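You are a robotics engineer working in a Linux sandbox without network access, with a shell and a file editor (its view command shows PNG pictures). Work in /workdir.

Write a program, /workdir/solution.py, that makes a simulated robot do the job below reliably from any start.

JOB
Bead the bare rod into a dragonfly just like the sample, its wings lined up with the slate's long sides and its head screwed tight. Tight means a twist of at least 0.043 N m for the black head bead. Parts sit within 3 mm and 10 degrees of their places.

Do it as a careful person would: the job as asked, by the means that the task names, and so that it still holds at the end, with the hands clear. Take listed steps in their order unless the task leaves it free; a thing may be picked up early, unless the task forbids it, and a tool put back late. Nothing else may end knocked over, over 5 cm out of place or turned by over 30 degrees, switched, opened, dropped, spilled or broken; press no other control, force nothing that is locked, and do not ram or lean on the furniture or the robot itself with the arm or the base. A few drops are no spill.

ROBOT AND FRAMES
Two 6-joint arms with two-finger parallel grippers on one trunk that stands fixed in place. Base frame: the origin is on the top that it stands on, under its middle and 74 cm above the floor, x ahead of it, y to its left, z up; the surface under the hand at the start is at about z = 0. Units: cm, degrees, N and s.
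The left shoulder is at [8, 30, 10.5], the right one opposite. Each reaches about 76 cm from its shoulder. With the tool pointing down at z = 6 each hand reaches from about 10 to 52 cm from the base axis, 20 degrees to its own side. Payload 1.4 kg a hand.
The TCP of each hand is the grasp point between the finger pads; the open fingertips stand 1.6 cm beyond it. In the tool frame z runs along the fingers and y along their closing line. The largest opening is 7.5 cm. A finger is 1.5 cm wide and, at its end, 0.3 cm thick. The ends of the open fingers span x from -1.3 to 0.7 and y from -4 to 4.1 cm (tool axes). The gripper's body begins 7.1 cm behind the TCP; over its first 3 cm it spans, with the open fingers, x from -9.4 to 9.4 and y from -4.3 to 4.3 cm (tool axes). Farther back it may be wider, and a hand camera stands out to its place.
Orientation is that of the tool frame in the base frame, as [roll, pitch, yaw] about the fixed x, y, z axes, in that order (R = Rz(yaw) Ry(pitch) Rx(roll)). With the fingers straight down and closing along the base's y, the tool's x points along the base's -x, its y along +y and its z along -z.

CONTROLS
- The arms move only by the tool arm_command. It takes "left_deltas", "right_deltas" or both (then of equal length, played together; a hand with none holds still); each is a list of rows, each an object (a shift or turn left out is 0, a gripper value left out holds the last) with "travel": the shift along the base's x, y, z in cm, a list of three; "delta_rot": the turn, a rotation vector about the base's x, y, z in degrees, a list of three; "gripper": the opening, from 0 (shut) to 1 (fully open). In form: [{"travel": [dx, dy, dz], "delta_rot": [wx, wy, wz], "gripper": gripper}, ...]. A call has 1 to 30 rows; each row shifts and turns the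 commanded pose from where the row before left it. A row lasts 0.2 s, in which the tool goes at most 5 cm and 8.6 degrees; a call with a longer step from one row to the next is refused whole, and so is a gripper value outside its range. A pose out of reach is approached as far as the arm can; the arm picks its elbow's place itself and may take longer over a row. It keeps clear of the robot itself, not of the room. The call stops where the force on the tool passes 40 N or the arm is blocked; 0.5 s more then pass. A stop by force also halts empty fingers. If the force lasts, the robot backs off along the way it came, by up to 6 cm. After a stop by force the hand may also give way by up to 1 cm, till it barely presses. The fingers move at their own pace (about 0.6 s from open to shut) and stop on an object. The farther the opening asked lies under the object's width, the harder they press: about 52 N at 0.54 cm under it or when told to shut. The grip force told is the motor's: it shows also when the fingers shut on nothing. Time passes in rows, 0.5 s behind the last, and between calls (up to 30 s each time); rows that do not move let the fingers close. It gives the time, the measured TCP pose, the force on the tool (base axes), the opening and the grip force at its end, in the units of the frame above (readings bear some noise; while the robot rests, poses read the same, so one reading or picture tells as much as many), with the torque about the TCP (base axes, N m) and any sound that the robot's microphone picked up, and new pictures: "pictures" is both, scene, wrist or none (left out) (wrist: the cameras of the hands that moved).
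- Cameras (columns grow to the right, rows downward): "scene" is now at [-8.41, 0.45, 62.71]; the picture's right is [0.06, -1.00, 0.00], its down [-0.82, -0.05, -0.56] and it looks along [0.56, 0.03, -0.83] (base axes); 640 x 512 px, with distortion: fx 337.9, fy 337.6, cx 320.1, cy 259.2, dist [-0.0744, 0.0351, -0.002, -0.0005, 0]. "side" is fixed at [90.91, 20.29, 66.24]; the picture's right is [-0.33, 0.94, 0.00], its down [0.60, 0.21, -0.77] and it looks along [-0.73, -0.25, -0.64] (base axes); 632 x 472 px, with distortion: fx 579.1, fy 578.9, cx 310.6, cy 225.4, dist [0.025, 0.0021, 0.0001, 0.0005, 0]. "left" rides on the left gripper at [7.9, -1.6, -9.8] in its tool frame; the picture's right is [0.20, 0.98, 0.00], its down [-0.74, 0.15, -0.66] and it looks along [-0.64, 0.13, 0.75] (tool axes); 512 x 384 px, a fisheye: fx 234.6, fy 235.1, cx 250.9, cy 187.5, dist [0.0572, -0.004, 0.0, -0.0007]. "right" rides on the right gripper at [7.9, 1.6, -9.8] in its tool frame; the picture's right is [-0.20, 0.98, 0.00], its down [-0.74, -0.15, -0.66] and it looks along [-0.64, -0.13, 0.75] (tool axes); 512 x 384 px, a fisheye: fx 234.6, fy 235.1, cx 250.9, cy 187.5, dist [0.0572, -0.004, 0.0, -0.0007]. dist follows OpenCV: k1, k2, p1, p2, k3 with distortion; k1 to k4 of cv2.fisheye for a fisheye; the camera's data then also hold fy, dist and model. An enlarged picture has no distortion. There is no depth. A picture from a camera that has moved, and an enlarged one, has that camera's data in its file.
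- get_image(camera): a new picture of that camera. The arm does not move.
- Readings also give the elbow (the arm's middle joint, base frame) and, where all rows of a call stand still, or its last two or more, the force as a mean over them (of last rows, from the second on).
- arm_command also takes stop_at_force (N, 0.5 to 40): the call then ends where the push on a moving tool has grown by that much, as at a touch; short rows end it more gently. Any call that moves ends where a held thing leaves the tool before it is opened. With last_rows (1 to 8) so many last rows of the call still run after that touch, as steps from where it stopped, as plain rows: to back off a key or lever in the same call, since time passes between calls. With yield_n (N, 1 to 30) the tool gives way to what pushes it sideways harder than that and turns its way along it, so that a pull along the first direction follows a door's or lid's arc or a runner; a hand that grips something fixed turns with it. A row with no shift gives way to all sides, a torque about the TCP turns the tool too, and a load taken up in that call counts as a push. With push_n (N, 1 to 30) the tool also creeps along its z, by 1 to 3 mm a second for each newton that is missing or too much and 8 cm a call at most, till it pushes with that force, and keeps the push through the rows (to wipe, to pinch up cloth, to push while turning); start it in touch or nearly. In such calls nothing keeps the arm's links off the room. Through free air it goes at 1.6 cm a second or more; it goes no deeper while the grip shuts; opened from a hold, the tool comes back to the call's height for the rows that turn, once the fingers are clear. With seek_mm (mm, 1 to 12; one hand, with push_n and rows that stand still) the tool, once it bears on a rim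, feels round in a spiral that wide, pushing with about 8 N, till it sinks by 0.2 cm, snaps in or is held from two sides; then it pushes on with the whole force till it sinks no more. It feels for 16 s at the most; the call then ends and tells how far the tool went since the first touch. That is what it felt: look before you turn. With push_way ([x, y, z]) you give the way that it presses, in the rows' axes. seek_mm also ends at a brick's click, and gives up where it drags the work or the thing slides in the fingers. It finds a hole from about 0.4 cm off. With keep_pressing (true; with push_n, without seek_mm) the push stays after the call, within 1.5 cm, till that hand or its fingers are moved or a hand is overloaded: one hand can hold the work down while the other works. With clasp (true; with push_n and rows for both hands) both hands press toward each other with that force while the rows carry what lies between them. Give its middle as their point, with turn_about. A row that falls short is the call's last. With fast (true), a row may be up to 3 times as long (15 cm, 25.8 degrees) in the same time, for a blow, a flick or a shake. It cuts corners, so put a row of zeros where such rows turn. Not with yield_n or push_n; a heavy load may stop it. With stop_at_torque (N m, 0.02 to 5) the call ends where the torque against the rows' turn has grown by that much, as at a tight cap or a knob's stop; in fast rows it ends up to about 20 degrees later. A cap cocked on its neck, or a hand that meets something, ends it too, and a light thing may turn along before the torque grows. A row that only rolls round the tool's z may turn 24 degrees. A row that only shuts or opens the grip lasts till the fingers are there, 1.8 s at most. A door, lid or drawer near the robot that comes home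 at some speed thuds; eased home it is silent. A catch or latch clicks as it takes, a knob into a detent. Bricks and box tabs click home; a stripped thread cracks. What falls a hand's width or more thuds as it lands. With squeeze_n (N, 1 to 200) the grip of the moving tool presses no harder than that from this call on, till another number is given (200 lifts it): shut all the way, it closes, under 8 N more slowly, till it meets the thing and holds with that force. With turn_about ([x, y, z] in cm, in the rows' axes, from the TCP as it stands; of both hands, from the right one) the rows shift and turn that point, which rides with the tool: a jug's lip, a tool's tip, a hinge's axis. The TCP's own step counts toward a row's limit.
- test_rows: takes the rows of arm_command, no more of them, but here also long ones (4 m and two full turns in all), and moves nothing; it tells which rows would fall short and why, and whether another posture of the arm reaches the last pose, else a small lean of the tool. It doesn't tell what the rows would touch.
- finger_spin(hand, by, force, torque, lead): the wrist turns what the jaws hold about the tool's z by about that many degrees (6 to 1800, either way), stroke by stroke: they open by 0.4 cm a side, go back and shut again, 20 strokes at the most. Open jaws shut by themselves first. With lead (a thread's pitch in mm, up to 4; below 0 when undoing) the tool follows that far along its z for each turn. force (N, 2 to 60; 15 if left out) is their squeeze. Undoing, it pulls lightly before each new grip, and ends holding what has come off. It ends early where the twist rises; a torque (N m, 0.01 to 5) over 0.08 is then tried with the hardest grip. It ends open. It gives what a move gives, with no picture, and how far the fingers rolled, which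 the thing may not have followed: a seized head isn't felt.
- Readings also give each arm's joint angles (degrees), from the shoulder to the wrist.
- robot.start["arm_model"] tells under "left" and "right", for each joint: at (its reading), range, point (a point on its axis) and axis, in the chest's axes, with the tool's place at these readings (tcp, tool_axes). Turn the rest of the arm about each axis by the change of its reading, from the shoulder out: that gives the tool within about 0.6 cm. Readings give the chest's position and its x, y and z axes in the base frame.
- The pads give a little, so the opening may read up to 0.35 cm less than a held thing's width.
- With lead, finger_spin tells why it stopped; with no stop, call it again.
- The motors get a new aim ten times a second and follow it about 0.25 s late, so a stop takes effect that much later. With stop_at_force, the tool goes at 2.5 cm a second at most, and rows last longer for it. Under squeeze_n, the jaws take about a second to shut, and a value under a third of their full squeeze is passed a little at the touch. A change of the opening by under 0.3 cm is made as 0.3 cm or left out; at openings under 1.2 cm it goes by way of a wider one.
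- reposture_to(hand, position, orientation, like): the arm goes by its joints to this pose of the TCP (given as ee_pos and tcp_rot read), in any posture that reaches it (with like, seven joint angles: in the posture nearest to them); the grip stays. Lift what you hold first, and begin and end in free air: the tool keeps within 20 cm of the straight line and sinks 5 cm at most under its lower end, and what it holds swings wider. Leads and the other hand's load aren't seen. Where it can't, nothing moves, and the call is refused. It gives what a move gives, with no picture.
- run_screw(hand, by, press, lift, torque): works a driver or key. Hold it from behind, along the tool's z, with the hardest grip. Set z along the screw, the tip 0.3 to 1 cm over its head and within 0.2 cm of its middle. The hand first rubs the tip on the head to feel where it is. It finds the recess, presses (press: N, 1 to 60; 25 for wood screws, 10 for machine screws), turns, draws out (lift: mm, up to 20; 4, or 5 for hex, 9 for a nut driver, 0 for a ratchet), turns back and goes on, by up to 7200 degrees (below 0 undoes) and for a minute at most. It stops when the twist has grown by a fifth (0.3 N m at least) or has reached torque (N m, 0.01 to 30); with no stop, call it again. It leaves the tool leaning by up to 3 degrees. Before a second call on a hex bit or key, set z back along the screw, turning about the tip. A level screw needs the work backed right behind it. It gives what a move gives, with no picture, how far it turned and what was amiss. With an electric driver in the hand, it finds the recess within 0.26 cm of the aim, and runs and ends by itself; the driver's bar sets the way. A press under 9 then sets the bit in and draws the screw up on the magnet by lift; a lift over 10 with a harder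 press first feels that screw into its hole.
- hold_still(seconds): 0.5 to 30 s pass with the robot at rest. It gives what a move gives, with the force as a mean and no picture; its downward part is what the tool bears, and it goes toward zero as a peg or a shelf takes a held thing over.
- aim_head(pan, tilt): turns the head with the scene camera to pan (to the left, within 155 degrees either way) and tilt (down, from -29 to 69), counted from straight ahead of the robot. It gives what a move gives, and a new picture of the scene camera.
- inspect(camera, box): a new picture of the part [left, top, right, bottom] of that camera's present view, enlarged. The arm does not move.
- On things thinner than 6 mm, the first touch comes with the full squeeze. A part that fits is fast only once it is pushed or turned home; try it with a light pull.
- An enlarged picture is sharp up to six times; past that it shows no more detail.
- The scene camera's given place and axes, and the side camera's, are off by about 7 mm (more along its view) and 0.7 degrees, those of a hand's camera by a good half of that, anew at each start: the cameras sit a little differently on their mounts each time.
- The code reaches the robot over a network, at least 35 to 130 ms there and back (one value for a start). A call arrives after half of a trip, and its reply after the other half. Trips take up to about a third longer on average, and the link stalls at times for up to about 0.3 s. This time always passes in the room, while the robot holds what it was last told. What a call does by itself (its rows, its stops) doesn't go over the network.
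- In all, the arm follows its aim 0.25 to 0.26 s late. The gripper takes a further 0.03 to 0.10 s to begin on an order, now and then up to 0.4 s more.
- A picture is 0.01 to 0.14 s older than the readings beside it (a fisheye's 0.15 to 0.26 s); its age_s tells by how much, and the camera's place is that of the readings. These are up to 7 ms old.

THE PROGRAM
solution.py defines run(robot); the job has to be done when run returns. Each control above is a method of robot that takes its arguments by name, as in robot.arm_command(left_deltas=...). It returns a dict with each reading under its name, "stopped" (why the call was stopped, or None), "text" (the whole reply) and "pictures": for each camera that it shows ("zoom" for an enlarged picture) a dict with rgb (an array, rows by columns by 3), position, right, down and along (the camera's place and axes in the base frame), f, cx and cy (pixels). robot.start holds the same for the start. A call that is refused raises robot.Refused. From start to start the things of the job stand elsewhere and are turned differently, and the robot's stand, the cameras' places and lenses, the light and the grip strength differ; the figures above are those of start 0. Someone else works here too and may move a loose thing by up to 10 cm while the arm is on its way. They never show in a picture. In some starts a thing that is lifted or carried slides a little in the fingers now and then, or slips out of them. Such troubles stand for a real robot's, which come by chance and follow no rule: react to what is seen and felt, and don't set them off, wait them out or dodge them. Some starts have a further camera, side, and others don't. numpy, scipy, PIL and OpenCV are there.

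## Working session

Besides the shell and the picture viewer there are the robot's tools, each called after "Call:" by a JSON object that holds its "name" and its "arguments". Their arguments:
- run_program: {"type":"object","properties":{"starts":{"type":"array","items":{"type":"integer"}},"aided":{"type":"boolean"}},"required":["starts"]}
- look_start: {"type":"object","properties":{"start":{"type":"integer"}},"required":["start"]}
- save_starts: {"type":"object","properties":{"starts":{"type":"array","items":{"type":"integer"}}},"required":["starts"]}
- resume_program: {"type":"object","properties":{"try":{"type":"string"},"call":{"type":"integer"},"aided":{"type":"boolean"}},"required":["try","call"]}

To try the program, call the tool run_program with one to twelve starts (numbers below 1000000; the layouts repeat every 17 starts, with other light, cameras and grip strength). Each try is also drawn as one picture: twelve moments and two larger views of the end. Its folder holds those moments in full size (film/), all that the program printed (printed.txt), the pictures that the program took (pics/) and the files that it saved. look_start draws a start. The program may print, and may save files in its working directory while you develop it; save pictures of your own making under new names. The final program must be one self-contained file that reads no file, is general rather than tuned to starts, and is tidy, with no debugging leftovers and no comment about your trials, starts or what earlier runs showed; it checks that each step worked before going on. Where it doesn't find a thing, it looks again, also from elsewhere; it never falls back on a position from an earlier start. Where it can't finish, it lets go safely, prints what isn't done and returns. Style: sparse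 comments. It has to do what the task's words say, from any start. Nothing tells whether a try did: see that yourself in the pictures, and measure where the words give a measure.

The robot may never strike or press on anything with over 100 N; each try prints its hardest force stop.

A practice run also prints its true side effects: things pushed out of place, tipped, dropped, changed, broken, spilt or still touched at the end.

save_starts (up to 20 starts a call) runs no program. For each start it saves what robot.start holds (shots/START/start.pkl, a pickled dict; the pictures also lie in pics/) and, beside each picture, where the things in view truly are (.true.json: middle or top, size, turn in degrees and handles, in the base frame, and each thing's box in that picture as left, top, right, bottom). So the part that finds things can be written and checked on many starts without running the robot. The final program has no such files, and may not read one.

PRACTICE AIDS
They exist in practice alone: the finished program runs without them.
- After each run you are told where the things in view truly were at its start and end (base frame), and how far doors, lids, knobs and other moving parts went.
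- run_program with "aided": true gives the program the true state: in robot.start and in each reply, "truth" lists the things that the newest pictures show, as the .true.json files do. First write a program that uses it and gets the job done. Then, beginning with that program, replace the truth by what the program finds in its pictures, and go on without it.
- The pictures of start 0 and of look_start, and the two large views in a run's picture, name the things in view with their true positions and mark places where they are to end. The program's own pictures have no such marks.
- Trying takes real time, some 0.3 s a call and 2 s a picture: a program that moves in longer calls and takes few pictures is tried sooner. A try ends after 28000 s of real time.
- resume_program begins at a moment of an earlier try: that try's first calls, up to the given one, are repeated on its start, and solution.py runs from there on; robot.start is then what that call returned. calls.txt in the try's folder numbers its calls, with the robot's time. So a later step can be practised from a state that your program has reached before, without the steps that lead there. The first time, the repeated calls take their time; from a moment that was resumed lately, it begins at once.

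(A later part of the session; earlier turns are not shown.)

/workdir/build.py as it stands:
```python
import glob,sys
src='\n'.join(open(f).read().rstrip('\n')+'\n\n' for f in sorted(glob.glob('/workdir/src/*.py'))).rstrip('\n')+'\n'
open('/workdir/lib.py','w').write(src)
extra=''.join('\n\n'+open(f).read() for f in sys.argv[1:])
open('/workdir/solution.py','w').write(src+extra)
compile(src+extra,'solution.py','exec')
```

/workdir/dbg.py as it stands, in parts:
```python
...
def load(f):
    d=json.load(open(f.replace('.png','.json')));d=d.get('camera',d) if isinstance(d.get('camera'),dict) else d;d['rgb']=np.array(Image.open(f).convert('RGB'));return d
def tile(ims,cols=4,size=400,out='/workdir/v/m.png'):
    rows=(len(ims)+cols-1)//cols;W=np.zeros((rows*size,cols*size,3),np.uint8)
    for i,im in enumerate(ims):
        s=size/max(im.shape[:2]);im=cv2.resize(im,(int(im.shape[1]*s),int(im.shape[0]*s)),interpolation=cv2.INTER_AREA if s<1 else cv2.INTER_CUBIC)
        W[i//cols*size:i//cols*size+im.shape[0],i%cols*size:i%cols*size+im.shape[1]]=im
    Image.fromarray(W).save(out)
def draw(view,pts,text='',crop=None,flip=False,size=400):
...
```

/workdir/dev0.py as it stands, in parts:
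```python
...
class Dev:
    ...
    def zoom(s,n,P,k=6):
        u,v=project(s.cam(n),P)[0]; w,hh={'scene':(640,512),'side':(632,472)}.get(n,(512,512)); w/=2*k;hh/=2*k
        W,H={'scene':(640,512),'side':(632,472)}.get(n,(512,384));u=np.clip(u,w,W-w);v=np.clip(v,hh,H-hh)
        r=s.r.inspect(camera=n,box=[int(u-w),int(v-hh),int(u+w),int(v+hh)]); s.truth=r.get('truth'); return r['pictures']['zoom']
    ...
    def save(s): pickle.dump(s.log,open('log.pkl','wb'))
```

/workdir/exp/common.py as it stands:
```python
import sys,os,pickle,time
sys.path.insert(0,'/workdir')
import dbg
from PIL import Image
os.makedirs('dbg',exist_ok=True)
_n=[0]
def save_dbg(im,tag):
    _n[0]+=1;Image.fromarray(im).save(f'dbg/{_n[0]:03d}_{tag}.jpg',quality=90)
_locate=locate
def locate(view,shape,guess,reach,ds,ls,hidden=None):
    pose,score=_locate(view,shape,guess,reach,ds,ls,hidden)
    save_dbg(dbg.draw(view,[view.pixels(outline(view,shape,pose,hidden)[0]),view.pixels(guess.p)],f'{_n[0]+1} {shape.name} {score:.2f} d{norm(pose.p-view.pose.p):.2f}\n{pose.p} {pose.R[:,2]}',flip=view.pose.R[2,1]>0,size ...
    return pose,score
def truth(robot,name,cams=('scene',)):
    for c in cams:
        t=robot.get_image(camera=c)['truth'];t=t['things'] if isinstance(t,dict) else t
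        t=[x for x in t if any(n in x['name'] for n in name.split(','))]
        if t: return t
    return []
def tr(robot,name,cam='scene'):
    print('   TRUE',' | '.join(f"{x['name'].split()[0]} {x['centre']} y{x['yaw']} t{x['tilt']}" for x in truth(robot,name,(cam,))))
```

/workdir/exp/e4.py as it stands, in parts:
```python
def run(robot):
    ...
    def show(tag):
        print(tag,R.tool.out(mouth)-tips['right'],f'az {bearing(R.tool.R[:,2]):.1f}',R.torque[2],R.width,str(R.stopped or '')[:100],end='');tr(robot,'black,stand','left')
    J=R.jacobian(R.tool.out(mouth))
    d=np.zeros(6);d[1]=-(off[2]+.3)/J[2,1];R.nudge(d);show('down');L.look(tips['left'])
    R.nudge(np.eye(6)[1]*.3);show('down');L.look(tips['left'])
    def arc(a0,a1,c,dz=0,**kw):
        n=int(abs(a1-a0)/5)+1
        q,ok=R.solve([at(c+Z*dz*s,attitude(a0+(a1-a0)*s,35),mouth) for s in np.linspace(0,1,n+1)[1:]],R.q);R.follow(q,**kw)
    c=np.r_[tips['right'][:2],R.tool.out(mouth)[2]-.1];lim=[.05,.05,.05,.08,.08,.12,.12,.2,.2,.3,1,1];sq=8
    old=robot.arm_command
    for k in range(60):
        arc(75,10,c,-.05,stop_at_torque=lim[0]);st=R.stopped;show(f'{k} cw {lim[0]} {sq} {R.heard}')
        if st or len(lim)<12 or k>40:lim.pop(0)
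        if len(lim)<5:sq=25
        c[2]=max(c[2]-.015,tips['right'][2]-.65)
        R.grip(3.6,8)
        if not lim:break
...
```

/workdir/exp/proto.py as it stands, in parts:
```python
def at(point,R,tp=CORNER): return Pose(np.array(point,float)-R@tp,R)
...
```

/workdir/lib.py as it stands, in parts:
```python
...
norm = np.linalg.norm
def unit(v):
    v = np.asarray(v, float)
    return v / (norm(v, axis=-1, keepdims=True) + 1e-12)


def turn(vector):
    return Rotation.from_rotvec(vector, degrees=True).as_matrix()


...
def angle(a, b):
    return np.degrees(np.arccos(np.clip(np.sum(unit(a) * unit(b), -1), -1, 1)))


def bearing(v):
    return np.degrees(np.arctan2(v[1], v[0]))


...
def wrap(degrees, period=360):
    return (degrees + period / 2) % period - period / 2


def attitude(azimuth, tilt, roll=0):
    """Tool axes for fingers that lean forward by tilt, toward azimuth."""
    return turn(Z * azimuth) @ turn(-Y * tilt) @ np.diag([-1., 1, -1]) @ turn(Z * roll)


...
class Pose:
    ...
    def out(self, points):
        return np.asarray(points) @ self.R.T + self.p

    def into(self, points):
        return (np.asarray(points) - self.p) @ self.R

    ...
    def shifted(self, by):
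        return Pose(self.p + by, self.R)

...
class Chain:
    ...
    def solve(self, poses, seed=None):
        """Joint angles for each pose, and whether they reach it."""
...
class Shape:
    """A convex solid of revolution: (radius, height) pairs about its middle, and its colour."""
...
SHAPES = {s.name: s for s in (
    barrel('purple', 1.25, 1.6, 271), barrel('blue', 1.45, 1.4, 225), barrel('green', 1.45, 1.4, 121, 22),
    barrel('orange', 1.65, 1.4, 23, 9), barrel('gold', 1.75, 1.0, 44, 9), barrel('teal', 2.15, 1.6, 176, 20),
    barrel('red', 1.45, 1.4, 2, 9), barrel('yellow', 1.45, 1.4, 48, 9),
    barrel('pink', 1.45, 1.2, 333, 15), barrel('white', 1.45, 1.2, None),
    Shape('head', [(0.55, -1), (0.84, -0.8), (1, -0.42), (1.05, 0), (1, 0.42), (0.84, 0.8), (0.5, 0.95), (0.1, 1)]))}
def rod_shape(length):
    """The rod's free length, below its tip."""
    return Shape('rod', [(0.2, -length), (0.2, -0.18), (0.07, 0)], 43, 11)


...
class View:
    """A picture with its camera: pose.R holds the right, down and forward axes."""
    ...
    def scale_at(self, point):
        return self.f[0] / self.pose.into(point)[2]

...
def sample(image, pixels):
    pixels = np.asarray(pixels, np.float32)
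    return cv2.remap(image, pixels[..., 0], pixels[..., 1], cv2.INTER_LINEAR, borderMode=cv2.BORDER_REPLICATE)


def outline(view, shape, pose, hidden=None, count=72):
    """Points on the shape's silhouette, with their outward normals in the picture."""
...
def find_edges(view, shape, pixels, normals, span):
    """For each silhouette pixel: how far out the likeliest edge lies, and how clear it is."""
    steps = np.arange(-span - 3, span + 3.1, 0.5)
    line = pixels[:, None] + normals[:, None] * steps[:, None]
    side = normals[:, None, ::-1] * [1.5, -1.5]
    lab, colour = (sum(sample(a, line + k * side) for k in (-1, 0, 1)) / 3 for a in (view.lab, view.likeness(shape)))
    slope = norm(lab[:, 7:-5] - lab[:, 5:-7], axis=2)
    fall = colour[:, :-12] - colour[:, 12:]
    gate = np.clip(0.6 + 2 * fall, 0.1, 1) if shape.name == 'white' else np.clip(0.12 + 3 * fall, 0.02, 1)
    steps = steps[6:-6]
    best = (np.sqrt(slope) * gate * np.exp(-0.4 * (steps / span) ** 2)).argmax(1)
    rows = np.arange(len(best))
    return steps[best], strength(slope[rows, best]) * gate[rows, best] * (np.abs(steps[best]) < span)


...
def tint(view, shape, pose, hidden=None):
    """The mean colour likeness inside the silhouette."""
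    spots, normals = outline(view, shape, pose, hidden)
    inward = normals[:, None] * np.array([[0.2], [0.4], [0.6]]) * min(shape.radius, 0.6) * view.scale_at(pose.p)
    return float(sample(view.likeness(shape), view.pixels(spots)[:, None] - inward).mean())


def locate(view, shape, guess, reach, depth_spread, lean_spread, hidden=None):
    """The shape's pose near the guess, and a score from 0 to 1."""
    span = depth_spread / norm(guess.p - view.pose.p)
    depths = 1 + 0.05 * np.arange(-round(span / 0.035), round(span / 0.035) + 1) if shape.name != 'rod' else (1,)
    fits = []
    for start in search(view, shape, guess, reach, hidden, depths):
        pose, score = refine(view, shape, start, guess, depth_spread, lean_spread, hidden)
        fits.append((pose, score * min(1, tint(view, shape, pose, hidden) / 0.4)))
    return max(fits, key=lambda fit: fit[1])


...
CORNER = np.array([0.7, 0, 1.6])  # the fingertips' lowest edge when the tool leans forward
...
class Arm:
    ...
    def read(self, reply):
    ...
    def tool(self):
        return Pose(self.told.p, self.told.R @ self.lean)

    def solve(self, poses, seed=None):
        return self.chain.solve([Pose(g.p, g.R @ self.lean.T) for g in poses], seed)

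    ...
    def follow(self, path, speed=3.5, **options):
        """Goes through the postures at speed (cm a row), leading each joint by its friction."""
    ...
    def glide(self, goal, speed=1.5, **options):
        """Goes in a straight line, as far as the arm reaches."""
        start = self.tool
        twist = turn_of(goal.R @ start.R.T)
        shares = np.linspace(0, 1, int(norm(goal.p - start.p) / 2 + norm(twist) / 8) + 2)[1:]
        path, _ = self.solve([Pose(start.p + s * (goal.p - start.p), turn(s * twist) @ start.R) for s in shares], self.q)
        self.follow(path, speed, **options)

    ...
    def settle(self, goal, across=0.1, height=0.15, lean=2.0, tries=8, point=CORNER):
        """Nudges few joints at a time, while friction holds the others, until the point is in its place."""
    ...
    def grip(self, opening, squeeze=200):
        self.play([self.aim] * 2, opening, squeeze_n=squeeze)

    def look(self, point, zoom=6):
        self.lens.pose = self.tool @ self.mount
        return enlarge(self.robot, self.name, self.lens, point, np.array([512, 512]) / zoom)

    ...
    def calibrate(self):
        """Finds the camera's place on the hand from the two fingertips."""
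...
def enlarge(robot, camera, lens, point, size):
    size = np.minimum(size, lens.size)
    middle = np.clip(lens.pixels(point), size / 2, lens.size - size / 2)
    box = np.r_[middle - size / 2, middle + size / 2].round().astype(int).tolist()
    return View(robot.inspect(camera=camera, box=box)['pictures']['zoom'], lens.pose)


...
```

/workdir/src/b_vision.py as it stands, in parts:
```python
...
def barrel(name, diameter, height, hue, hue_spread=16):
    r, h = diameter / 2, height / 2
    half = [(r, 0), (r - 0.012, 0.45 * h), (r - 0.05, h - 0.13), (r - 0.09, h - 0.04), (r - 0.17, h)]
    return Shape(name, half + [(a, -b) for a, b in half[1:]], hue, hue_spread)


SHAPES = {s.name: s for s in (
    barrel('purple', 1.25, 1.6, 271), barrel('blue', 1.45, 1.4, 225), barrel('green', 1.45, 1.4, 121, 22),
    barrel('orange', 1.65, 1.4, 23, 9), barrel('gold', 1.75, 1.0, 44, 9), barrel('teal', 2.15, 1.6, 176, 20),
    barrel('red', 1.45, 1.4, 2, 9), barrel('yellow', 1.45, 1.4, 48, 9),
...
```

Call:
{"name": "run_program", "arguments": {"starts": [0], "aided": true}}

```text
start 0: the program ran to its end; ended at 201 s after 105 calls; force stops 0; side effects: none; picture: runs/012_start0/film.png
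truly, at the start (base frame, cm): slate rod stand middle [37.5, 5.5, 9.5], turned 0.0 degrees; purple bead middle [34.8, 16.5, 1.8], turned -140.0 degrees; blue bead middle [30.2, 15.1, 1.7], turned 86.0 degrees; green bead middle [15.2, -8.9, 0.7], turned 28.0 degrees; blue bead middle [20.8, -9.1, 0.7], turned -78.0 degrees; green bead middle [30.1, -5.1, 1.7], turned 141.0 degrees; orange bead middle [28.3, 9.4, 1.7], turned -74.0 degrees; gold spacer bead middle [30.6, 23.4, 0.5], turned 61.0 degrees; pink wing pair middle [20.5, 10.5, 2.4], turned 0.0 degrees; large teal bead middle [11.3, 6.5, 1.8], turned 95.0 degrees; white wing pair middle [20.5, 16.0, 3.5], turned 0.0 degrees; gold spacer bead middle [57.0, -9.4, 0.5], turned -136.0 degrees; black head bead middle [49.8, -7.9, 2.0], turned 129.0 degrees; sample dragonfly middle [54.0, 15.5, 10.2], turned 0.0 degrees; cream bead board middle [37.5, 6.5, 1.5], turned 0.0 degrees; yellow bead middle [54.0, 4.0, 1.7], turned 0.0 degrees
truly, at the end (base frame, cm): slate rod stand middle [38.4, 6.4, 9.5], turned -13.0 degrees; purple bead middle [34.8, 16.5, 1.8], turned -140.0 degrees; blue bead middle [30.2, 15.1, 1.7], turned 86.0 degrees; green bead middle [15.2, -8.9, 0.7], turned 28.0 degrees; blue bead middle [20.8, -9.1, 0.7], turned -78.0 degrees; green bead middle [30.1, -5.1, 1.7], turned 141.0 degrees; orange bead middle [28.3, 9.4, 1.7], turned -74.0 degrees; gold spacer bead middle [30.6, 23.4, 0.5], turned 61.0 degrees; pink wing pair middle [20.5, 10.5, 2.4], turned 0.0 degrees; large teal bead middle [11.3, 6.5, 1.8], turned 95.0 degrees; white wing pair middle [20.5, 16.0, 3.5], turned 0.0 degrees; gold spacer bead middle [57.0, -9.4, 0.5], turned -136.0 degrees; black head bead middle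 [38.4, 6.4, 18.7], turned -34.0 degrees; cream bead board middle [37.5, 6.5, 1.5], turned 0.0 degrees; red bead middle [22.0, -1.5, 1.7], turned 0.0 degrees; yellow bead middle [54.0, 4.0, 1.7], turned 0.0 degrees

settle True [-0.05 -0.05  0.02] [-2.   0.3  0.3]
seen [49.56 -8.08  1.89] [ 0. -0.  1.] 0.32465464325432625
width 2.1
width 2.1
held [0.55 0.   0.86] [-0.58 -0.01 -0.82] [0.05 0.05 1.35] [-0.66  0.01 -0.75] 0.31542646474918157
   TRUE black [49.6, -8.0, 6.8] y130.0 t0
  right rod 0.76 14.78 [-0.01  0.    1.  ] bead 0.36 14.27 [0.06 0.06 1.  ] off [-0.02  0.6   1.18]
  left rod 0.81 26.16 [0.05 0.05 1.  ] bead 0.51 25.49 [0.02 0.06 1.  ] off [0.17 0.25 1.31]
 offset [-0.06  0.49  1.27]
   TRUE slate [37.5, 5.5, 9.5] y0.0 t0 | black [37.3, 6.0, 20.3] y177.0 t1
settle False [ 0.04 -0.12  0.39]
  right rod 0.77 14.88 [-0.01  0.    1.  ] bead 0.36 14.22 [0.01 0.14 0.99] off [0.05 0.28 0.6 ]
  left rod 0.82 26.34 [0.05 0.05 1.  ] bead 0.52 25.95 [0.02 0.07 1.  ] off [-0.08 -0.01  0.87]
 offset [-0.08 -0.04  0.82]
   TRUE slate [37.5, 5.5, 9.5] y0.0 t0 | black [37.4, 5.4, 19.9] y177.0 t2
down [-0.    0.05 -0.05] az 74.8 -0.03 2.09    TRUE slate [37.5, 5.5, 9.5] y0.0 t0 | black [37.5, 5.5, 19.0] y178.0 t2
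down [-0.04  0.01 -0.16] az 75.0 -0.07 2.08    TRUE slate [37.5, 5.5, 9.5] y0.0 t0 | black [37.5, 5.5, 18.9] y179.0 t0
0 cw 0.05 8  [-0.31  0.29 -0.11] az 12.2 0.04 2.07    TRUE slate [37.5, 5.4, 9.5] y0.0 t0 | black [37.5, 5.4, 18.9] y118.0 t0
1 cw 0.05 8  [-0.39  0.33 -0.1 ] az 12.1 0.04 2.11    TRUE slate [37.5, 5.5, 9.5] y0.0 t0 | black [37.5, 5.5, 18.8] y54.0 t0
2 cw 0.05 8  [-0.45  0.3  -0.07] az 12.2 0.02 2.14    TRUE slate [37.5, 5.5, 9.5] y-1.0 t0 | black [37.5, 5.5, 18.8] y-10.0 t0
3 cw 0.05 8  [-0.39  0.41 -0.02] az 12.5 0.05 2.1    TRUE slate [37.7, 5.7, 9.5] y-3.0 t1 | black [37.7, 5.6, 18.8] y-74.0 t1
4 cw 0.05 8  [-0.41  0.47 -0.05] az 12.5 0.03 2.06    TRUE slate [37.8, 5.8, 9.6] y-5.0 t1 | black [37.9, 5.7, 18.8] y-136.0 t1
5 cw 0.05 8  [-0.39  0.48 -0.01] az 13.1 0.08 2.04    TRUE slate [38.1, 5.9, 9.6] y-9.0 t1 | black [38.1, 5.7, 18.9] y160.0 t1
6 cw 0.05 8  [-0.47  0.52 -0.2 ] az 12.8 0.03 2.06    TRUE slate [38.2, 6.1, 9.6] y-11.0 t1 | black [38.2, 5.9, 18.8] y97.0 t1
7 cw 0.05 8  [-0.57 -0.52 -0.68] az 55.3 -0.02 0.0 stopped in row 5 (right hand): the held thing left the tool; the commanded pose is now the measured    TRUE slate [38.3, 6.3, 9.5] y-11.0 t0 | black [38.3, 6.4, 18.8] y94.0 t0
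8 cw 0.05 8  [-0.6   0.76 -0.27] az 13.6 0.03 1.93    TRUE slate [38.3, 6.2, 9.6] y-11.0 t0 | black [38.3, 6.1, 18.8] y34.0 t0
9 cw 0.05 8  [-0.53  0.74 -0.3 ] az 13.3 0.02 1.8    TRUE slate [38.5, 6.3, 9.6] y-13.0 t1 | black [38.6, 6.2, 18.8] y-38.0 t1
```

```bash
cd /workdir && ls runs/012_start0/pics/*zoom.png | tr '\n' ' ' | sed 's#runs/012_start0/pics/##g'; python - <<'EOF'
import glob
from PIL import Image
f=sorted(glob.glob('runs/012_start0/pics/*zoom.png'))
W=Image.new('RGB',(1536,512))
W.paste(Image.open('runs/011_start0/pics/120_zoom.png').crop((180,240,330,390)).rotate(180).resize((512,512),Image.BICUBIC),(0,0))
W.paste(Image.open(f[6]).rotate(180),(512,0));W.paste(Image.open(f[-5]).rotate(180),(1024,0));W.save('v/m.png')
EOF
```

```text
001_zoom.png 002_zoom.png 003_zoom.png 004_zoom.png 011_zoom.png 012_zoom.png 015_zoom.png 019_zoom.png 023_zoom.png 028_zoom.png 029_zoom.png 030_zoom.png 031_zoom.png 043_zoom.png 044_zoom.png 048_zoom.png 051_zoom.png 058_zoom.png 059_zoom.png 104_zoom.png 105_zoom.png 112_zoom.png 113_zoom.png 
```

View /workdir/v/m.png

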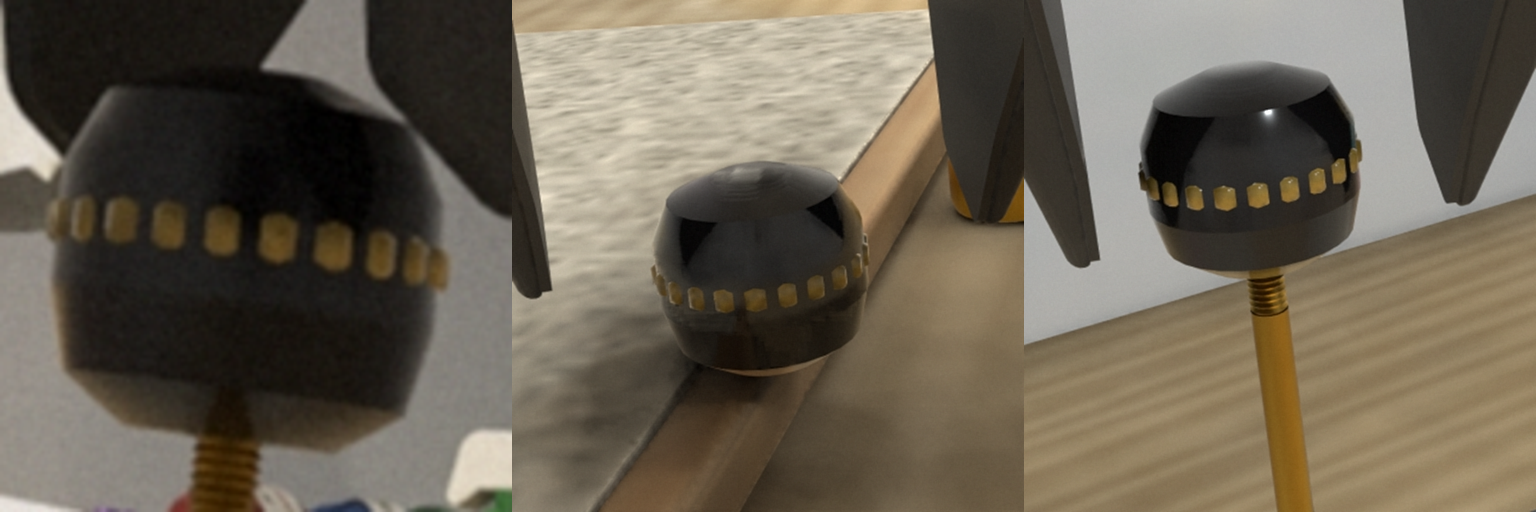

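```bash
cd /workdir && python - <<'EOF'
import re
s=open('src/b_vision.py').read()
s=re.sub(r"Shape\('head', .*?\)\]\)\)\}","Shape('head', [(0.6, -1), (0.92, -0.75), (1.04, -0.3), (1.06, 0.05), (1.01, 0.4), (0.82, 0.8), (0.3, 0.98), (0, 1)]))}\nBELT_DOTS, BELT_RADIUS, BELT_HEIGHT = 22, 1.07, 0.05",s,flags=re.S)
s=s.replace("if shape.name == 'white' else np.clip(0.12","if shape.hue is None else np.clip(0.12")
s=s.replace('''def locate(view''','''def on_belt(angles, heights=0):
    ring = BELT_RADIUS * np.exp(1j * np.radians(angles))
    return np.stack(np.broadcast_arrays(ring.real, ring.imag, BELT_HEIGHT + heights), -1)


def fit_belt(view, start, prior, depth_spread, lean_spread):
    """The head's pose from its belt of gold dots, with a dot on its x axis, and the number of dots that fit."""
    pitch, pose, sight = 360 / BELT_DOTS, start, unit(start.p - view.pose.p)
    for _ in range(2):
        angles = bearing(pose.into(view.pose.p)) + np.arange(-68, 68.1, 0.5)
        heights = np.arange(-0.45, 0.45, 0.01)
        pixels = view.pixels(pose.out(on_belt(angles, heights[:, None])))
        strip = sample(view.lab[..., 2], pixels)
        peaks = cv2.GaussianBlur(strip, (0, 0), 6, sigmaY=8) - cv2.GaussianBlur(strip, (0, 0), 16, sigmaY=8)
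        tops = (peaks == cv2.dilate(peaks, np.ones((181, 41)))) & (peaks > max(0.5, 0.25 * peaks.max()))
        tops[:, :18] = tops[:, -18:] = False
        rows, columns = np.nonzero(tops)
        if len(rows) < 4:
            return start, 0
        beat = np.exp(2j * np.pi * angles[columns] / pitch - ((angles[columns] - angles.mean()) / 30) ** 2)
        phase = np.angle(beat.sum()) / 2 / np.pi * pitch
        dots = on_belt(np.round((angles[columns] - phase) / pitch) * pitch)
        base, scale = pose @ Pose(0 * Z, turn(Z * phase)), view.scale_at(pose.p)

        def moved(x):
            return Pose(base.p + x[:3], turn(x[3:]) @ base.R)

        def misfit(x):
            trial = moved(x)
            return np.r_[(view.pixels(trial.out(dots)) - pixels[rows, columns]).ravel() / scale / 0.012,
                         np.cross(trial.p - start.p, sight) / 0.04, (trial.p - prior.p) @ sight / depth_spread,
                         np.cross(trial.R[:, 2], prior.R[:, 2]) / np.radians(lean_spread)]

        fit = least_squares(misfit, np.zeros(6), loss='cauchy', f_scale=2, x_scale=[1, 1, 1, 50, 50, 50])
        pose, count = moved(fit.x), int(np.sum(norm(fit.fun[:2 * len(dots)].reshape(-1, 2), axis=1) < 3))
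    return (pose, count) if count >= 4 else (start, 0)


def locate(view''')
s=s.replace('''        fits.append((pose, score * min(1, tint(view, shape, pose, hidden) / 0.4)))''','''        score *= min(1, tint(view, shape, pose, hidden) / 0.3)
        if shape.name == 'head' and view.scale_at(pose.p) > 40:
            pose, dots = fit_belt(view, pose, guess, depth_spread, lean_spread)
            score += 0.04 * dots
        fits.append((pose, score))''')
open('src/b_vision.py','w').write(s)
EOF
python build.py; cat > t4.py <<'EOF'
from lib import *
import lib,dbg,time,glob
ims=[]
for f,px,d in(('012_start0/pics/012',(256,256),16),('012_start0/pics/015',(260,240),14.5),('012_start0/pics/019',(256,256),14),('012_start0/pics/023',(256,256),14),('012_start0/pics/029',(256,350),14),('012_start0/pics/043',(256,350),14),('012_start0/pics/059',(280,350),14),('011_start0/pics/120',(258,318),26)):
    v=View(dbg.load(f'runs/{f}_zoom.png'));ray=unit(v.pose.R@np.r_[(np.array(px)-v.centre)/v.f,1])
    g=Pose(v.pose.p+ray*d,np.eye(3));t=time.time();n='head'
    p,sc=locate(v,SHAPES[n],g,1,.7,5);print(f,round(sc,2),norm(p.p-v.pose.p).round(2),p.p,p.R[:,2],round(time.time()-t,2))
    if f[-3:] in('059','120'):
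        r,s=locate(v,rod_shape(3),Pose(p.out([0,0,-.8]),p.R),.3,1,4);a=r.R[:,2];d=p.p-r.p;print('rod',s,a,d-a*(d@a))
    a=np.arange(22)*360/22;a=a[abs(wrap(a-bearing(p.into(v.pose.p))))<80]
    ims.append(dbg.draw(v,[v.pixels(outline(v,SHAPES[n],p)[0]),v.pixels(p.out(on_belt(a)))],n,crop=1.3,size=380,flip=True))
dbg.tile(ims,4,380)
EOF
python t4.py
```

```text
012_start0/pics/012 0.75 16.14 [50.   -8.11  2.68] [ 0.01 -0.    1.  ] 0.12
012_start0/pics/015 0.72 14.1 [50.09 -8.03  2.53] [-0.01  0.01  1.  ] 0.14
012_start0/pics/019 0.73 13.33 [50.13 -8.03  2.54] [-0.02 -0.    1.  ] 0.09
012_start0/pics/023 0.66 13.35 [49.95 -8.1   7.31] [-0.01 -0.    1.  ] 0.1
012_start0/pics/029 0.68 13.39 [37.8   5.85 20.98] [0.01 0.03 1.  ] 0.09
012_start0/pics/043 0.66 13.35 [37.91  5.26 20.52] [-0.01  0.03  1.  ] 0.09
012_start0/pics/059 0.8 13.56 [37.93  5.46 19.49] [-0.   -0.01  1.  ] 0.09
rod 0.6161941559226002 [-0.01 -0.02  1.  ] [-0.21 -0.51 -0.01]
011_start0/pics/120 0.92 24.85 [36.24  4.88 19.83] [0.02 0.06 1.  ] 0.09
rod 0.70474811753062 [0.03 0.06 1.  ] [-0.39  0.42 -0.02]
```

View /workdir/v/m.png

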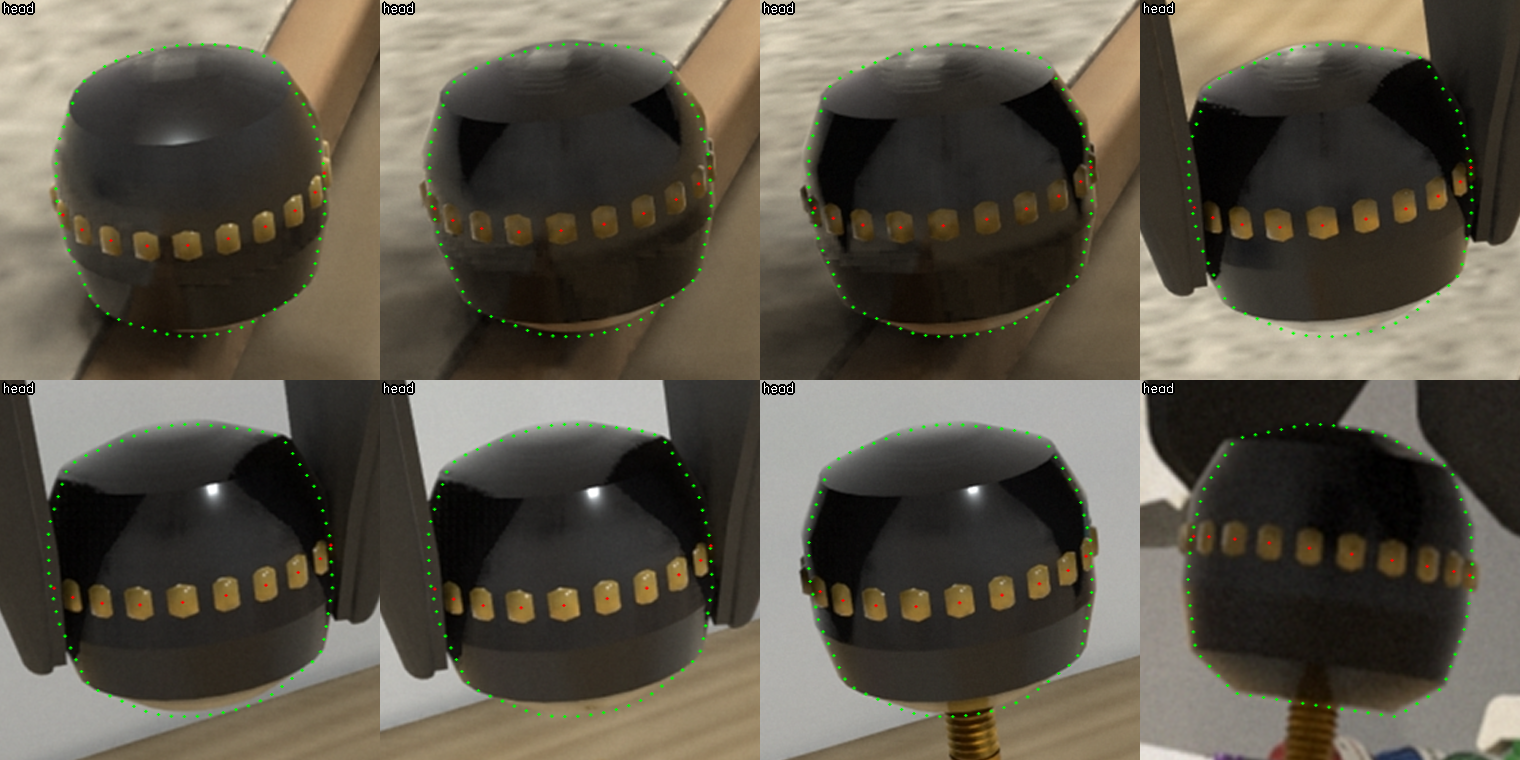

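```bash
cd /workdir && python - <<'EOF'
import re
s=open('src/b_vision.py').read()
s=re.sub(r"Shape\('head', .*?\)\]\)\)\}","Shape('head', [(0.62, -1), (0.96, -0.78), (1.08, -0.3), (1.1, 0.05), (1.06, 0.4), (0.86, 0.83), (0.3, 1.02),\n                   (0, 1.03)]))}",s,flags=re.S)
s=s.replace("22, 1.07, 0.05","22, 1.11, 0.05")
for a,b in(("1.25, 1.6","1.3, 1.6"),("1.45, 1.","1.5, 1."),("1.65, 1.","1.7, 1."),("1.75, 1.","1.8, 1."),("2.15, 1.","2.2, 1.")):s=s.replace(a,b)
s=s.replace("(r - 0.012, 0.45 * h), (r - 0.05, h - 0.13), (r - 0.09, h - 0.04), (r - 0.17, h)","(r - 0.02, 0.45 * h), (r - 0.07, h - 0.13), (r - 0.12, h - 0.04), (r - 0.2, h)")
open('src/b_vision.py','w').write(s)
s=open('exp/e4.py').read()
i=s.index("    c=np.r_[tips['right'][:2],R.tool.out(mouth)[2]-.1]")
s=s[:i]+'''    arc(75,40,R.tool.out(mouth),-.05);show('first');c=R.tool.out(held.p);R.grip(4,8)
    GP=CORNER+(Z*.55+X*.2)@attitude(0,35)
    def see(c):
        v=R.look(c);return locate(v,sh,Pose(c,np.eye(3)),1,.6,3)[0]
    azs=np.array([5,30,55,82.]);cs=[]
    for a in azs:
        R.glide(at(c,attitude(a,35),GP));p=see(c);c=p.p;cs.append(c);print('centre',a,c,p.R[:,2])
    cs=np.array(cs)
    def sweep(a0,a1,point,**kw):
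        A=np.linspace(a0,a1,16)[1:]
        q,ok=R.solve([at([np.interp(a,azs,cs[:,i]) for i in range(3)],attitude(a,35),point) for a in A],R.q);R.follow(q,**kw)
    lim=[.04,.04,.04,.07,.07,.1,.1,.2,1,1,1,1];sq=4
    for k in range(50):
        p=see(cs[-1]);cs+=p.p-cs[-1];R.settle(at(p.p,attitude(82,35),GP),.1,.2,point=GP);pt=R.tool.into(p.p);pt[1]=0
        R.grip(0,sq)
        if R.width<1:break
        sweep(82,5,pt,stop_at_torque=lim[0]);st=R.stopped
        T={x['name'][:5]:x for x in truth(robot,'black,stand',('left',))};y=T['black']['yaw']-T['slate']['yaw']
        print(k,lim[0],sq,R.heard,p.p,f"ph {bearing(p.R[:,0])%(360/22):.1f} az {bearing(R.tool.R[:,2]):.0f}",R.torque[2],R.width,T['black']['centre'],y,T['slate']['yaw'],str(st or '')[:90])
        if st or len(lim)<12 or k>36 or (k and abs(wrap(y-y0))<50):lim.pop(0)
        y0=y
        if len(lim)<4:sq*=2
        R.grip(3.6,8)
        if not lim:break
        sweep(bearing(R.tool.R[:,2]),82,GP)
    R.grip(4)
    R.glide(R.tool.shifted(Z*4))
'''
open('exp/e5.py','w').write(s)
EOF
python build.py exp/common.py exp/proto.py exp/e5.py
```

```text
(no output)
```

Call:
{"name": "run_program", "arguments": {"starts": [0], "aided": true}}

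```text
start 0: the program ran to its end; ended at 1026 s after 542 calls; force stops 0; side effects: none; picture: runs/013_start0/film.png
truly, at the start (base frame, cm): slate rod stand middle [37.5, 5.5, 9.5], turned 0.0 degrees; purple bead middle [34.8, 16.5, 1.8], turned -140.0 degrees; blue bead middle [30.2, 15.1, 1.7], turned 86.0 degrees; green bead middle [15.2, -8.9, 0.7], turned 28.0 degrees; blue bead middle [20.8, -9.1, 0.7], turned -78.0 degrees; green bead middle [30.1, -5.1, 1.7], turned 141.0 degrees; orange bead middle [28.3, 9.4, 1.7], turned -74.0 degrees; gold spacer bead middle [30.6, 23.4, 0.5], turned 61.0 degrees; pink wing pair middle [20.5, 10.5, 2.4], turned 0.0 degrees; large teal bead middle [11.3, 6.5, 1.8], turned 95.0 degrees; white wing pair middle [20.5, 16.0, 3.5], turned 0.0 degrees; gold spacer bead middle [57.0, -9.4, 0.5], turned -136.0 degrees; black head bead middle [49.8, -7.9, 2.0], turned 129.0 degrees; sample dragonfly middle [54.0, 15.5, 10.2], turned 0.0 degrees; cream bead board middle [37.5, 6.5, 1.5], turned 0.0 degrees; yellow bead middle [54.0, 4.0, 1.7], turned 0.0 degrees
truly, at the end (base frame, cm): slate rod stand middle [33.1, 3.2, 9.5], turned 79.0 degrees; purple bead middle [34.8, 16.5, 1.8], turned -141.0 degrees; blue bead middle [30.2, 15.1, 1.7], turned 86.0 degrees; green bead middle [15.2, -8.9, 0.7], turned 28.0 degrees; blue bead middle [20.8, -9.1, 0.7], turned -78.0 degrees; green bead middle [30.1, -5.1, 1.7], turned 141.0 degrees; orange bead middle [28.3, 9.6, 1.7], turned -70.0 degrees; gold spacer bead middle [30.6, 23.4, 0.5], turned 61.0 degrees; pink wing pair middle [20.5, 10.5, 2.4], turned 0.0 degrees; large teal bead middle [11.3, 6.5, 1.8], turned 95.0 degrees; white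 wing pair middle [20.5, 16.0, 3.5], turned 0.0 degrees; gold spacer bead middle [57.0, -9.4, 0.5], turned -136.0 degrees; black head bead middle [33.1, 3.2, 18.4], turned -102.0 degrees; cream bead board middle [37.5, 6.5, 1.5], turned 0.0 degrees; red bead middle [22.0, -1.5, 1.7], turned 0.0 degrees; sample dragonfly middle [54.0, 15.5, 10.2], turned 0.0 degrees
[37.78  5.44 18.58] ph 15.0 az 6 0.02 2.08 [37.5, 5.5, 18.7] -139.0 0.0 
14 0.04 4  [37.82  5.45 18.53] ph 7.2 az 6 0.03 2.07 [37.5, 5.5, 18.6] 148.0 0.0 
15 0.04 4  [37.79  5.5  18.52] ph 1.2 az 6 -0.03 2.05 [37.5, 5.5, 18.6] 76.0 0.0 
16 0.04 4  [37.84  5.44 18.5 ] ph 10.0 az 6 0.06 2.07 [37.5, 5.5, 18.6] 4.0 0.0 
17 0.04 4  [37.82  5.48 18.48] ph 4.6 az 6 0.05 2.07 [37.5, 5.5, 18.6] -68.0 0.0 
18 0.04 4  [37.82  5.54 18.47] ph 13.1 az 5 0.03 1.99 [37.5, 5.5, 18.6] -139.0 0.0 
19 0.04 4  [37.79  5.5  18.47] ph 7.1 az 5 -0.01 2.09 [37.5, 5.5, 18.6] 148.0 0.0 
20 0.04 4  [37.82  5.5  18.47] ph 15.2 az 6 0.02 2.08 [37.5, 5.5, 18.6] 77.0 0.0 
21 0.04 4  [37.76  5.45 18.47] ph 12.5 az 6 0.04 2.02 [37.5, 5.5, 18.5] 6.0 0.0 
22 0.04 4  [37.79  5.53 18.44] ph 5.1 az 6 0.03 1.98 [37.3, 5.6, 18.5] -66.0 -1.0 
23 0.04 4  [37.68  5.69 18.42] ph 16.2 az 5 -0.01 1.99 [37.3, 5.6, 18.5] -138.0 -1.0 
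24 0.04 4  [37.73  5.56 18.44] ph 9.2 az 6 0.08 2.01 [37.4, 5.6, 18.5] 152.0 -1.0 
25 0.04 4  [37.65  5.7  18.38] ph 4.1 az 5 0.05 1.98 [37.1, 5.6, 18.5] 79.0 -1.0 
26 0.04 4  [37.66  5.69 18.37] ph 13.3 az 5 0.01 1.99 [37.3, 5.6, 18.5] 6.0 -1.0 
27 0.04 4  [37.66  5.65 18.38] ph 5.9 az 6 -0.01 1.99 [37.3, 5.6, 18.5] -66.0 -1.0 
28 0.04 4  [37.63  5.73 18.35] ph 16.1 az 6 0.09 1.99 [37.3, 5.7, 18.4] -138.0 -1.0 
29 0.04 4  [37.7   5.72 18.33] ph 7.4 az 41 -0.17 2.0 [37.3, 5.7, 18.4] -171.0 -1.0 stopped in row 10 (right hand): the torque grew by the amount asked; the commanded pose is
30 0.04 4  [37.64  5.62 18.31] ph 7.7 az 6 0.08 2.09 [36.6, 5.1, 18.5] 179.0 -18.0 
31 0.04 4  [36.79  4.71 18.3 ] ph 13.5 az 66 -0.12 2.12 [36.5, 4.8, 18.4] 179.0 -18.0 stopped in row 6 (right hand): the torque grew by the amount asked; the commanded pose is 
32 0.07 4  [36.8   4.73 18.28] ph 13.2 az 5 0.05 2.08 [36.0, 4.2, 18.4] 179.0 -29.0 
33 0.07 4  [36.36  4.14 18.29] ph 2.7 az 7 0.01 2.11 [36.0, 4.2, 18.4] 179.0 -32.0 
34 0.1 4  [36.3   4.11 18.28] ph 16.1 az 5 0.03 2.07 [34.7, 3.5, 18.4] 179.0 -53.0 
35 0.1 4  [35.07  3.41 18.28] ph 12.2 az 6 0.09 2.13 [34.6, 3.4, 18.4] 179.0 -56.0 
36 0.2 4  [34.84  3.33 18.29] ph 8.9 az 5 0.02 2.08 [33.8, 2.9, 18.4] 179.0 -69.0 
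37 1 4  [34.16  2.86 18.29] ph 12.3 az 8 0.11 2.14 [33.5, 3.2, 18.4] 179.0 -89.0 
38 1 8  [33.86  3.1  18.31] ph 8.0 az 8 0.05 2.06 [33.5, 3.4, 18.4] 179.0 -136.0 
39 1 16  [33.86  3.39 18.29] ph 10.5 az 6 0.04 2.02 [33.2, 3.3, 18.4] -181.0 154.0 
40 1 32  [33.56  3.27 18.3 ] ph 6.1 az 6 0.09 2.0 [33.1, 3.2, 18.4] -181.0 79.0
```

```bash
cd /workdir && python - <<'EOF'
import dbg,numpy as np,pickle
from PIL import Image
ims=[np.array(Image.open(f'shots/{s}/pics/000_scene.png').convert('RGB')) for s in (1,2,3,4,5,6,8,9,10,13)]
dbg.tile(ims,5,320,'v/m1.png')
out,pics,am=pickle.load(open('runs/008_start11/out.pkl','rb'))
dbg.tile([p['rgb'] for p in pics['tiles']],3,533,'v/m2.png')
a=np.array(Image.open('v/m1.png'));b=np.array(Image.open('v/m2.png'))
Image.fromarray(np.vstack([a[:256,:1599],a[320:576,:1599],b[:427]])).save('v/m.png')
EOF
```

```text
(no output)
```

View /workdir/v/m.png

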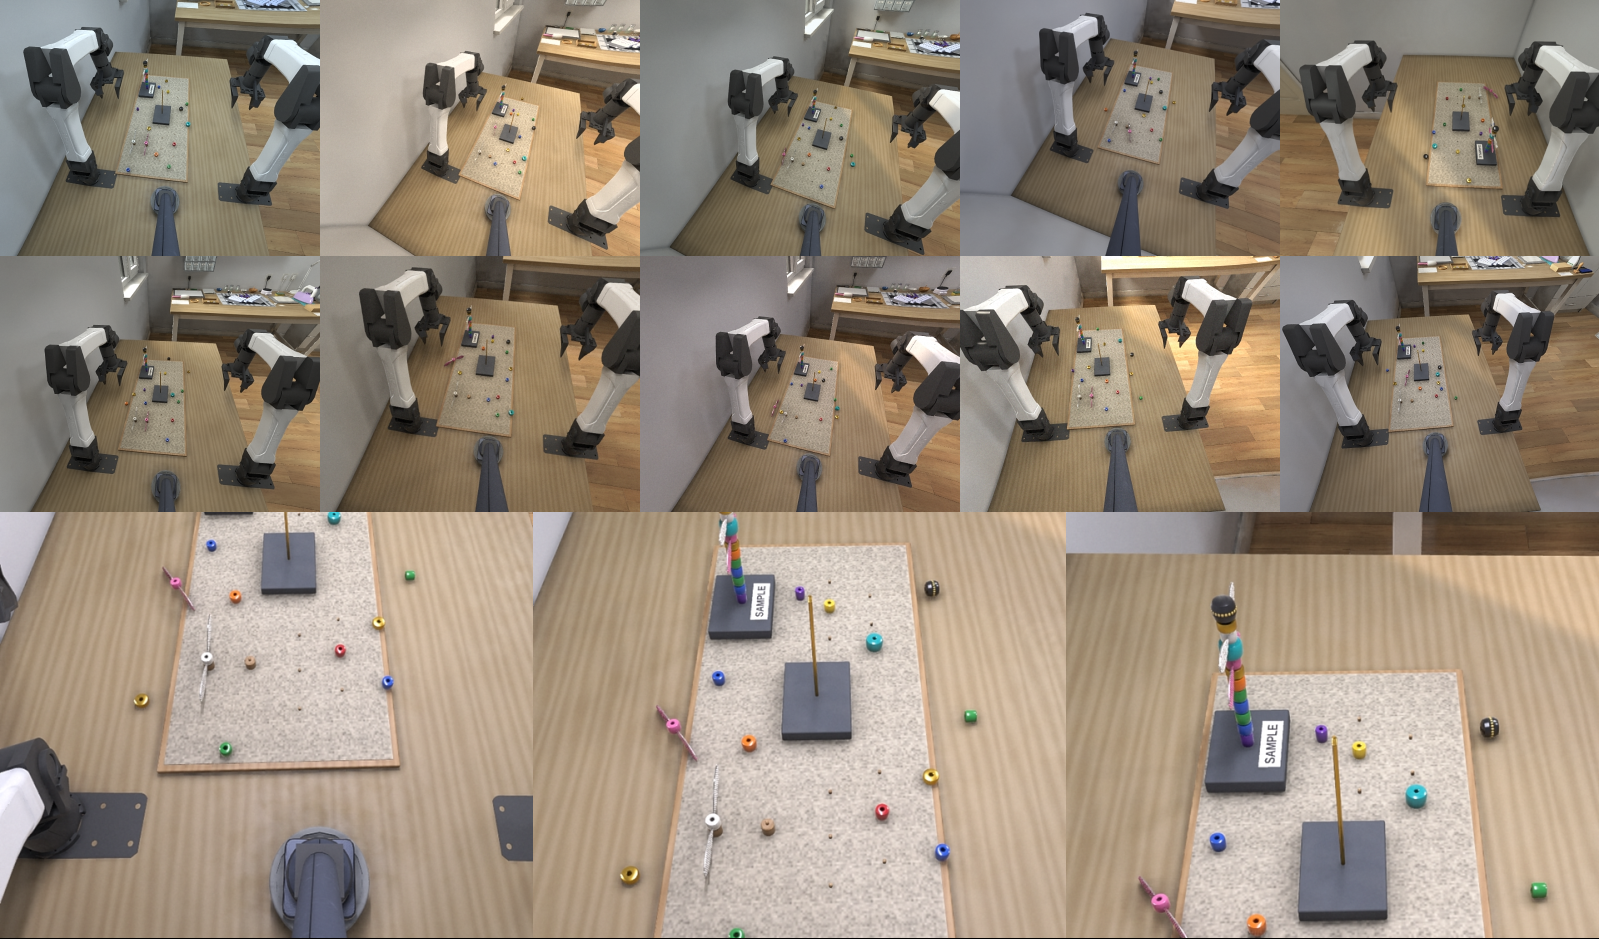

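```bash
cd /workdir && cat > src/d_survey.py <<'EOF'
# ---------------------------------------------------------------- the table as the head camera sees it


def mosaic(robot, lens, half_width, f=1550):
    """One sharp picture of the table, pieced together from enlarged ones."""
    local = lens.pose.into([[x, y, 0] for x in (1, 84) for y in (-half_width, half_width)] + [[64, 0, 21]])
    flat = local[:, :2] / local[:, 2:] * f
    low, size = flat.min(0), np.ptp(flat, axis=0).astype(int)
    canvas = np.zeros((size[1], size[0], 3), np.float32)
    columns, rows = np.ceil(size / (0.92 * lens.size)).astype(int)
    for cell in np.ndindex(columns, rows):
        middle = low + (np.array(cell) + 0.5) * size / [columns, rows]
        tile = enlarge(robot, 'scene', lens, lens.pose.out([*middle, f]), lens.size * lens.f / f)
        scale = f / tile.f
        cv2.warpAffine(tile.rgb * 255, np.c_[np.diag(scale), -low - scale * tile.centre], tuple(size), canvas,
                       borderMode=cv2.BORDER_TRANSPARENT)
    return View({'rgb': canvas, 'f': f, 'cx': -low[0], 'cy': -low[1]}, lens.pose)
EOF
cat > exp/e6.py <<'EOF'
def run(robot):
    for h,s in(('left',1),('right',-1)):
        a=Arm(robot,h);m=a.mount;print(a.calibrate(),a.mount.p-m.p,end=' ')
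        a.follow(a.solve([Pose(np.array([22,s*33.,24]),attitude(s*10,50))])[0])
    r=robot.aim_head(pan=0,tilt=56);v=mosaic(robot,View(r['pictures']['scene']),31)
    pickle.dump((dict(rgb=(v.rgb*255+.5).astype(np.uint8),f=v.f[0],cx=v.centre[0],cy=v.centre[1],position=v.pose.p,right=v.pose.R[:,0],down=v.pose.R[:,1],along=v.pose.R[:,2]),r['truth']),open('mosaic.pkl','wb'))
EOF
python build.py exp/common.py exp/e6.py
```

```text
(no output)
```

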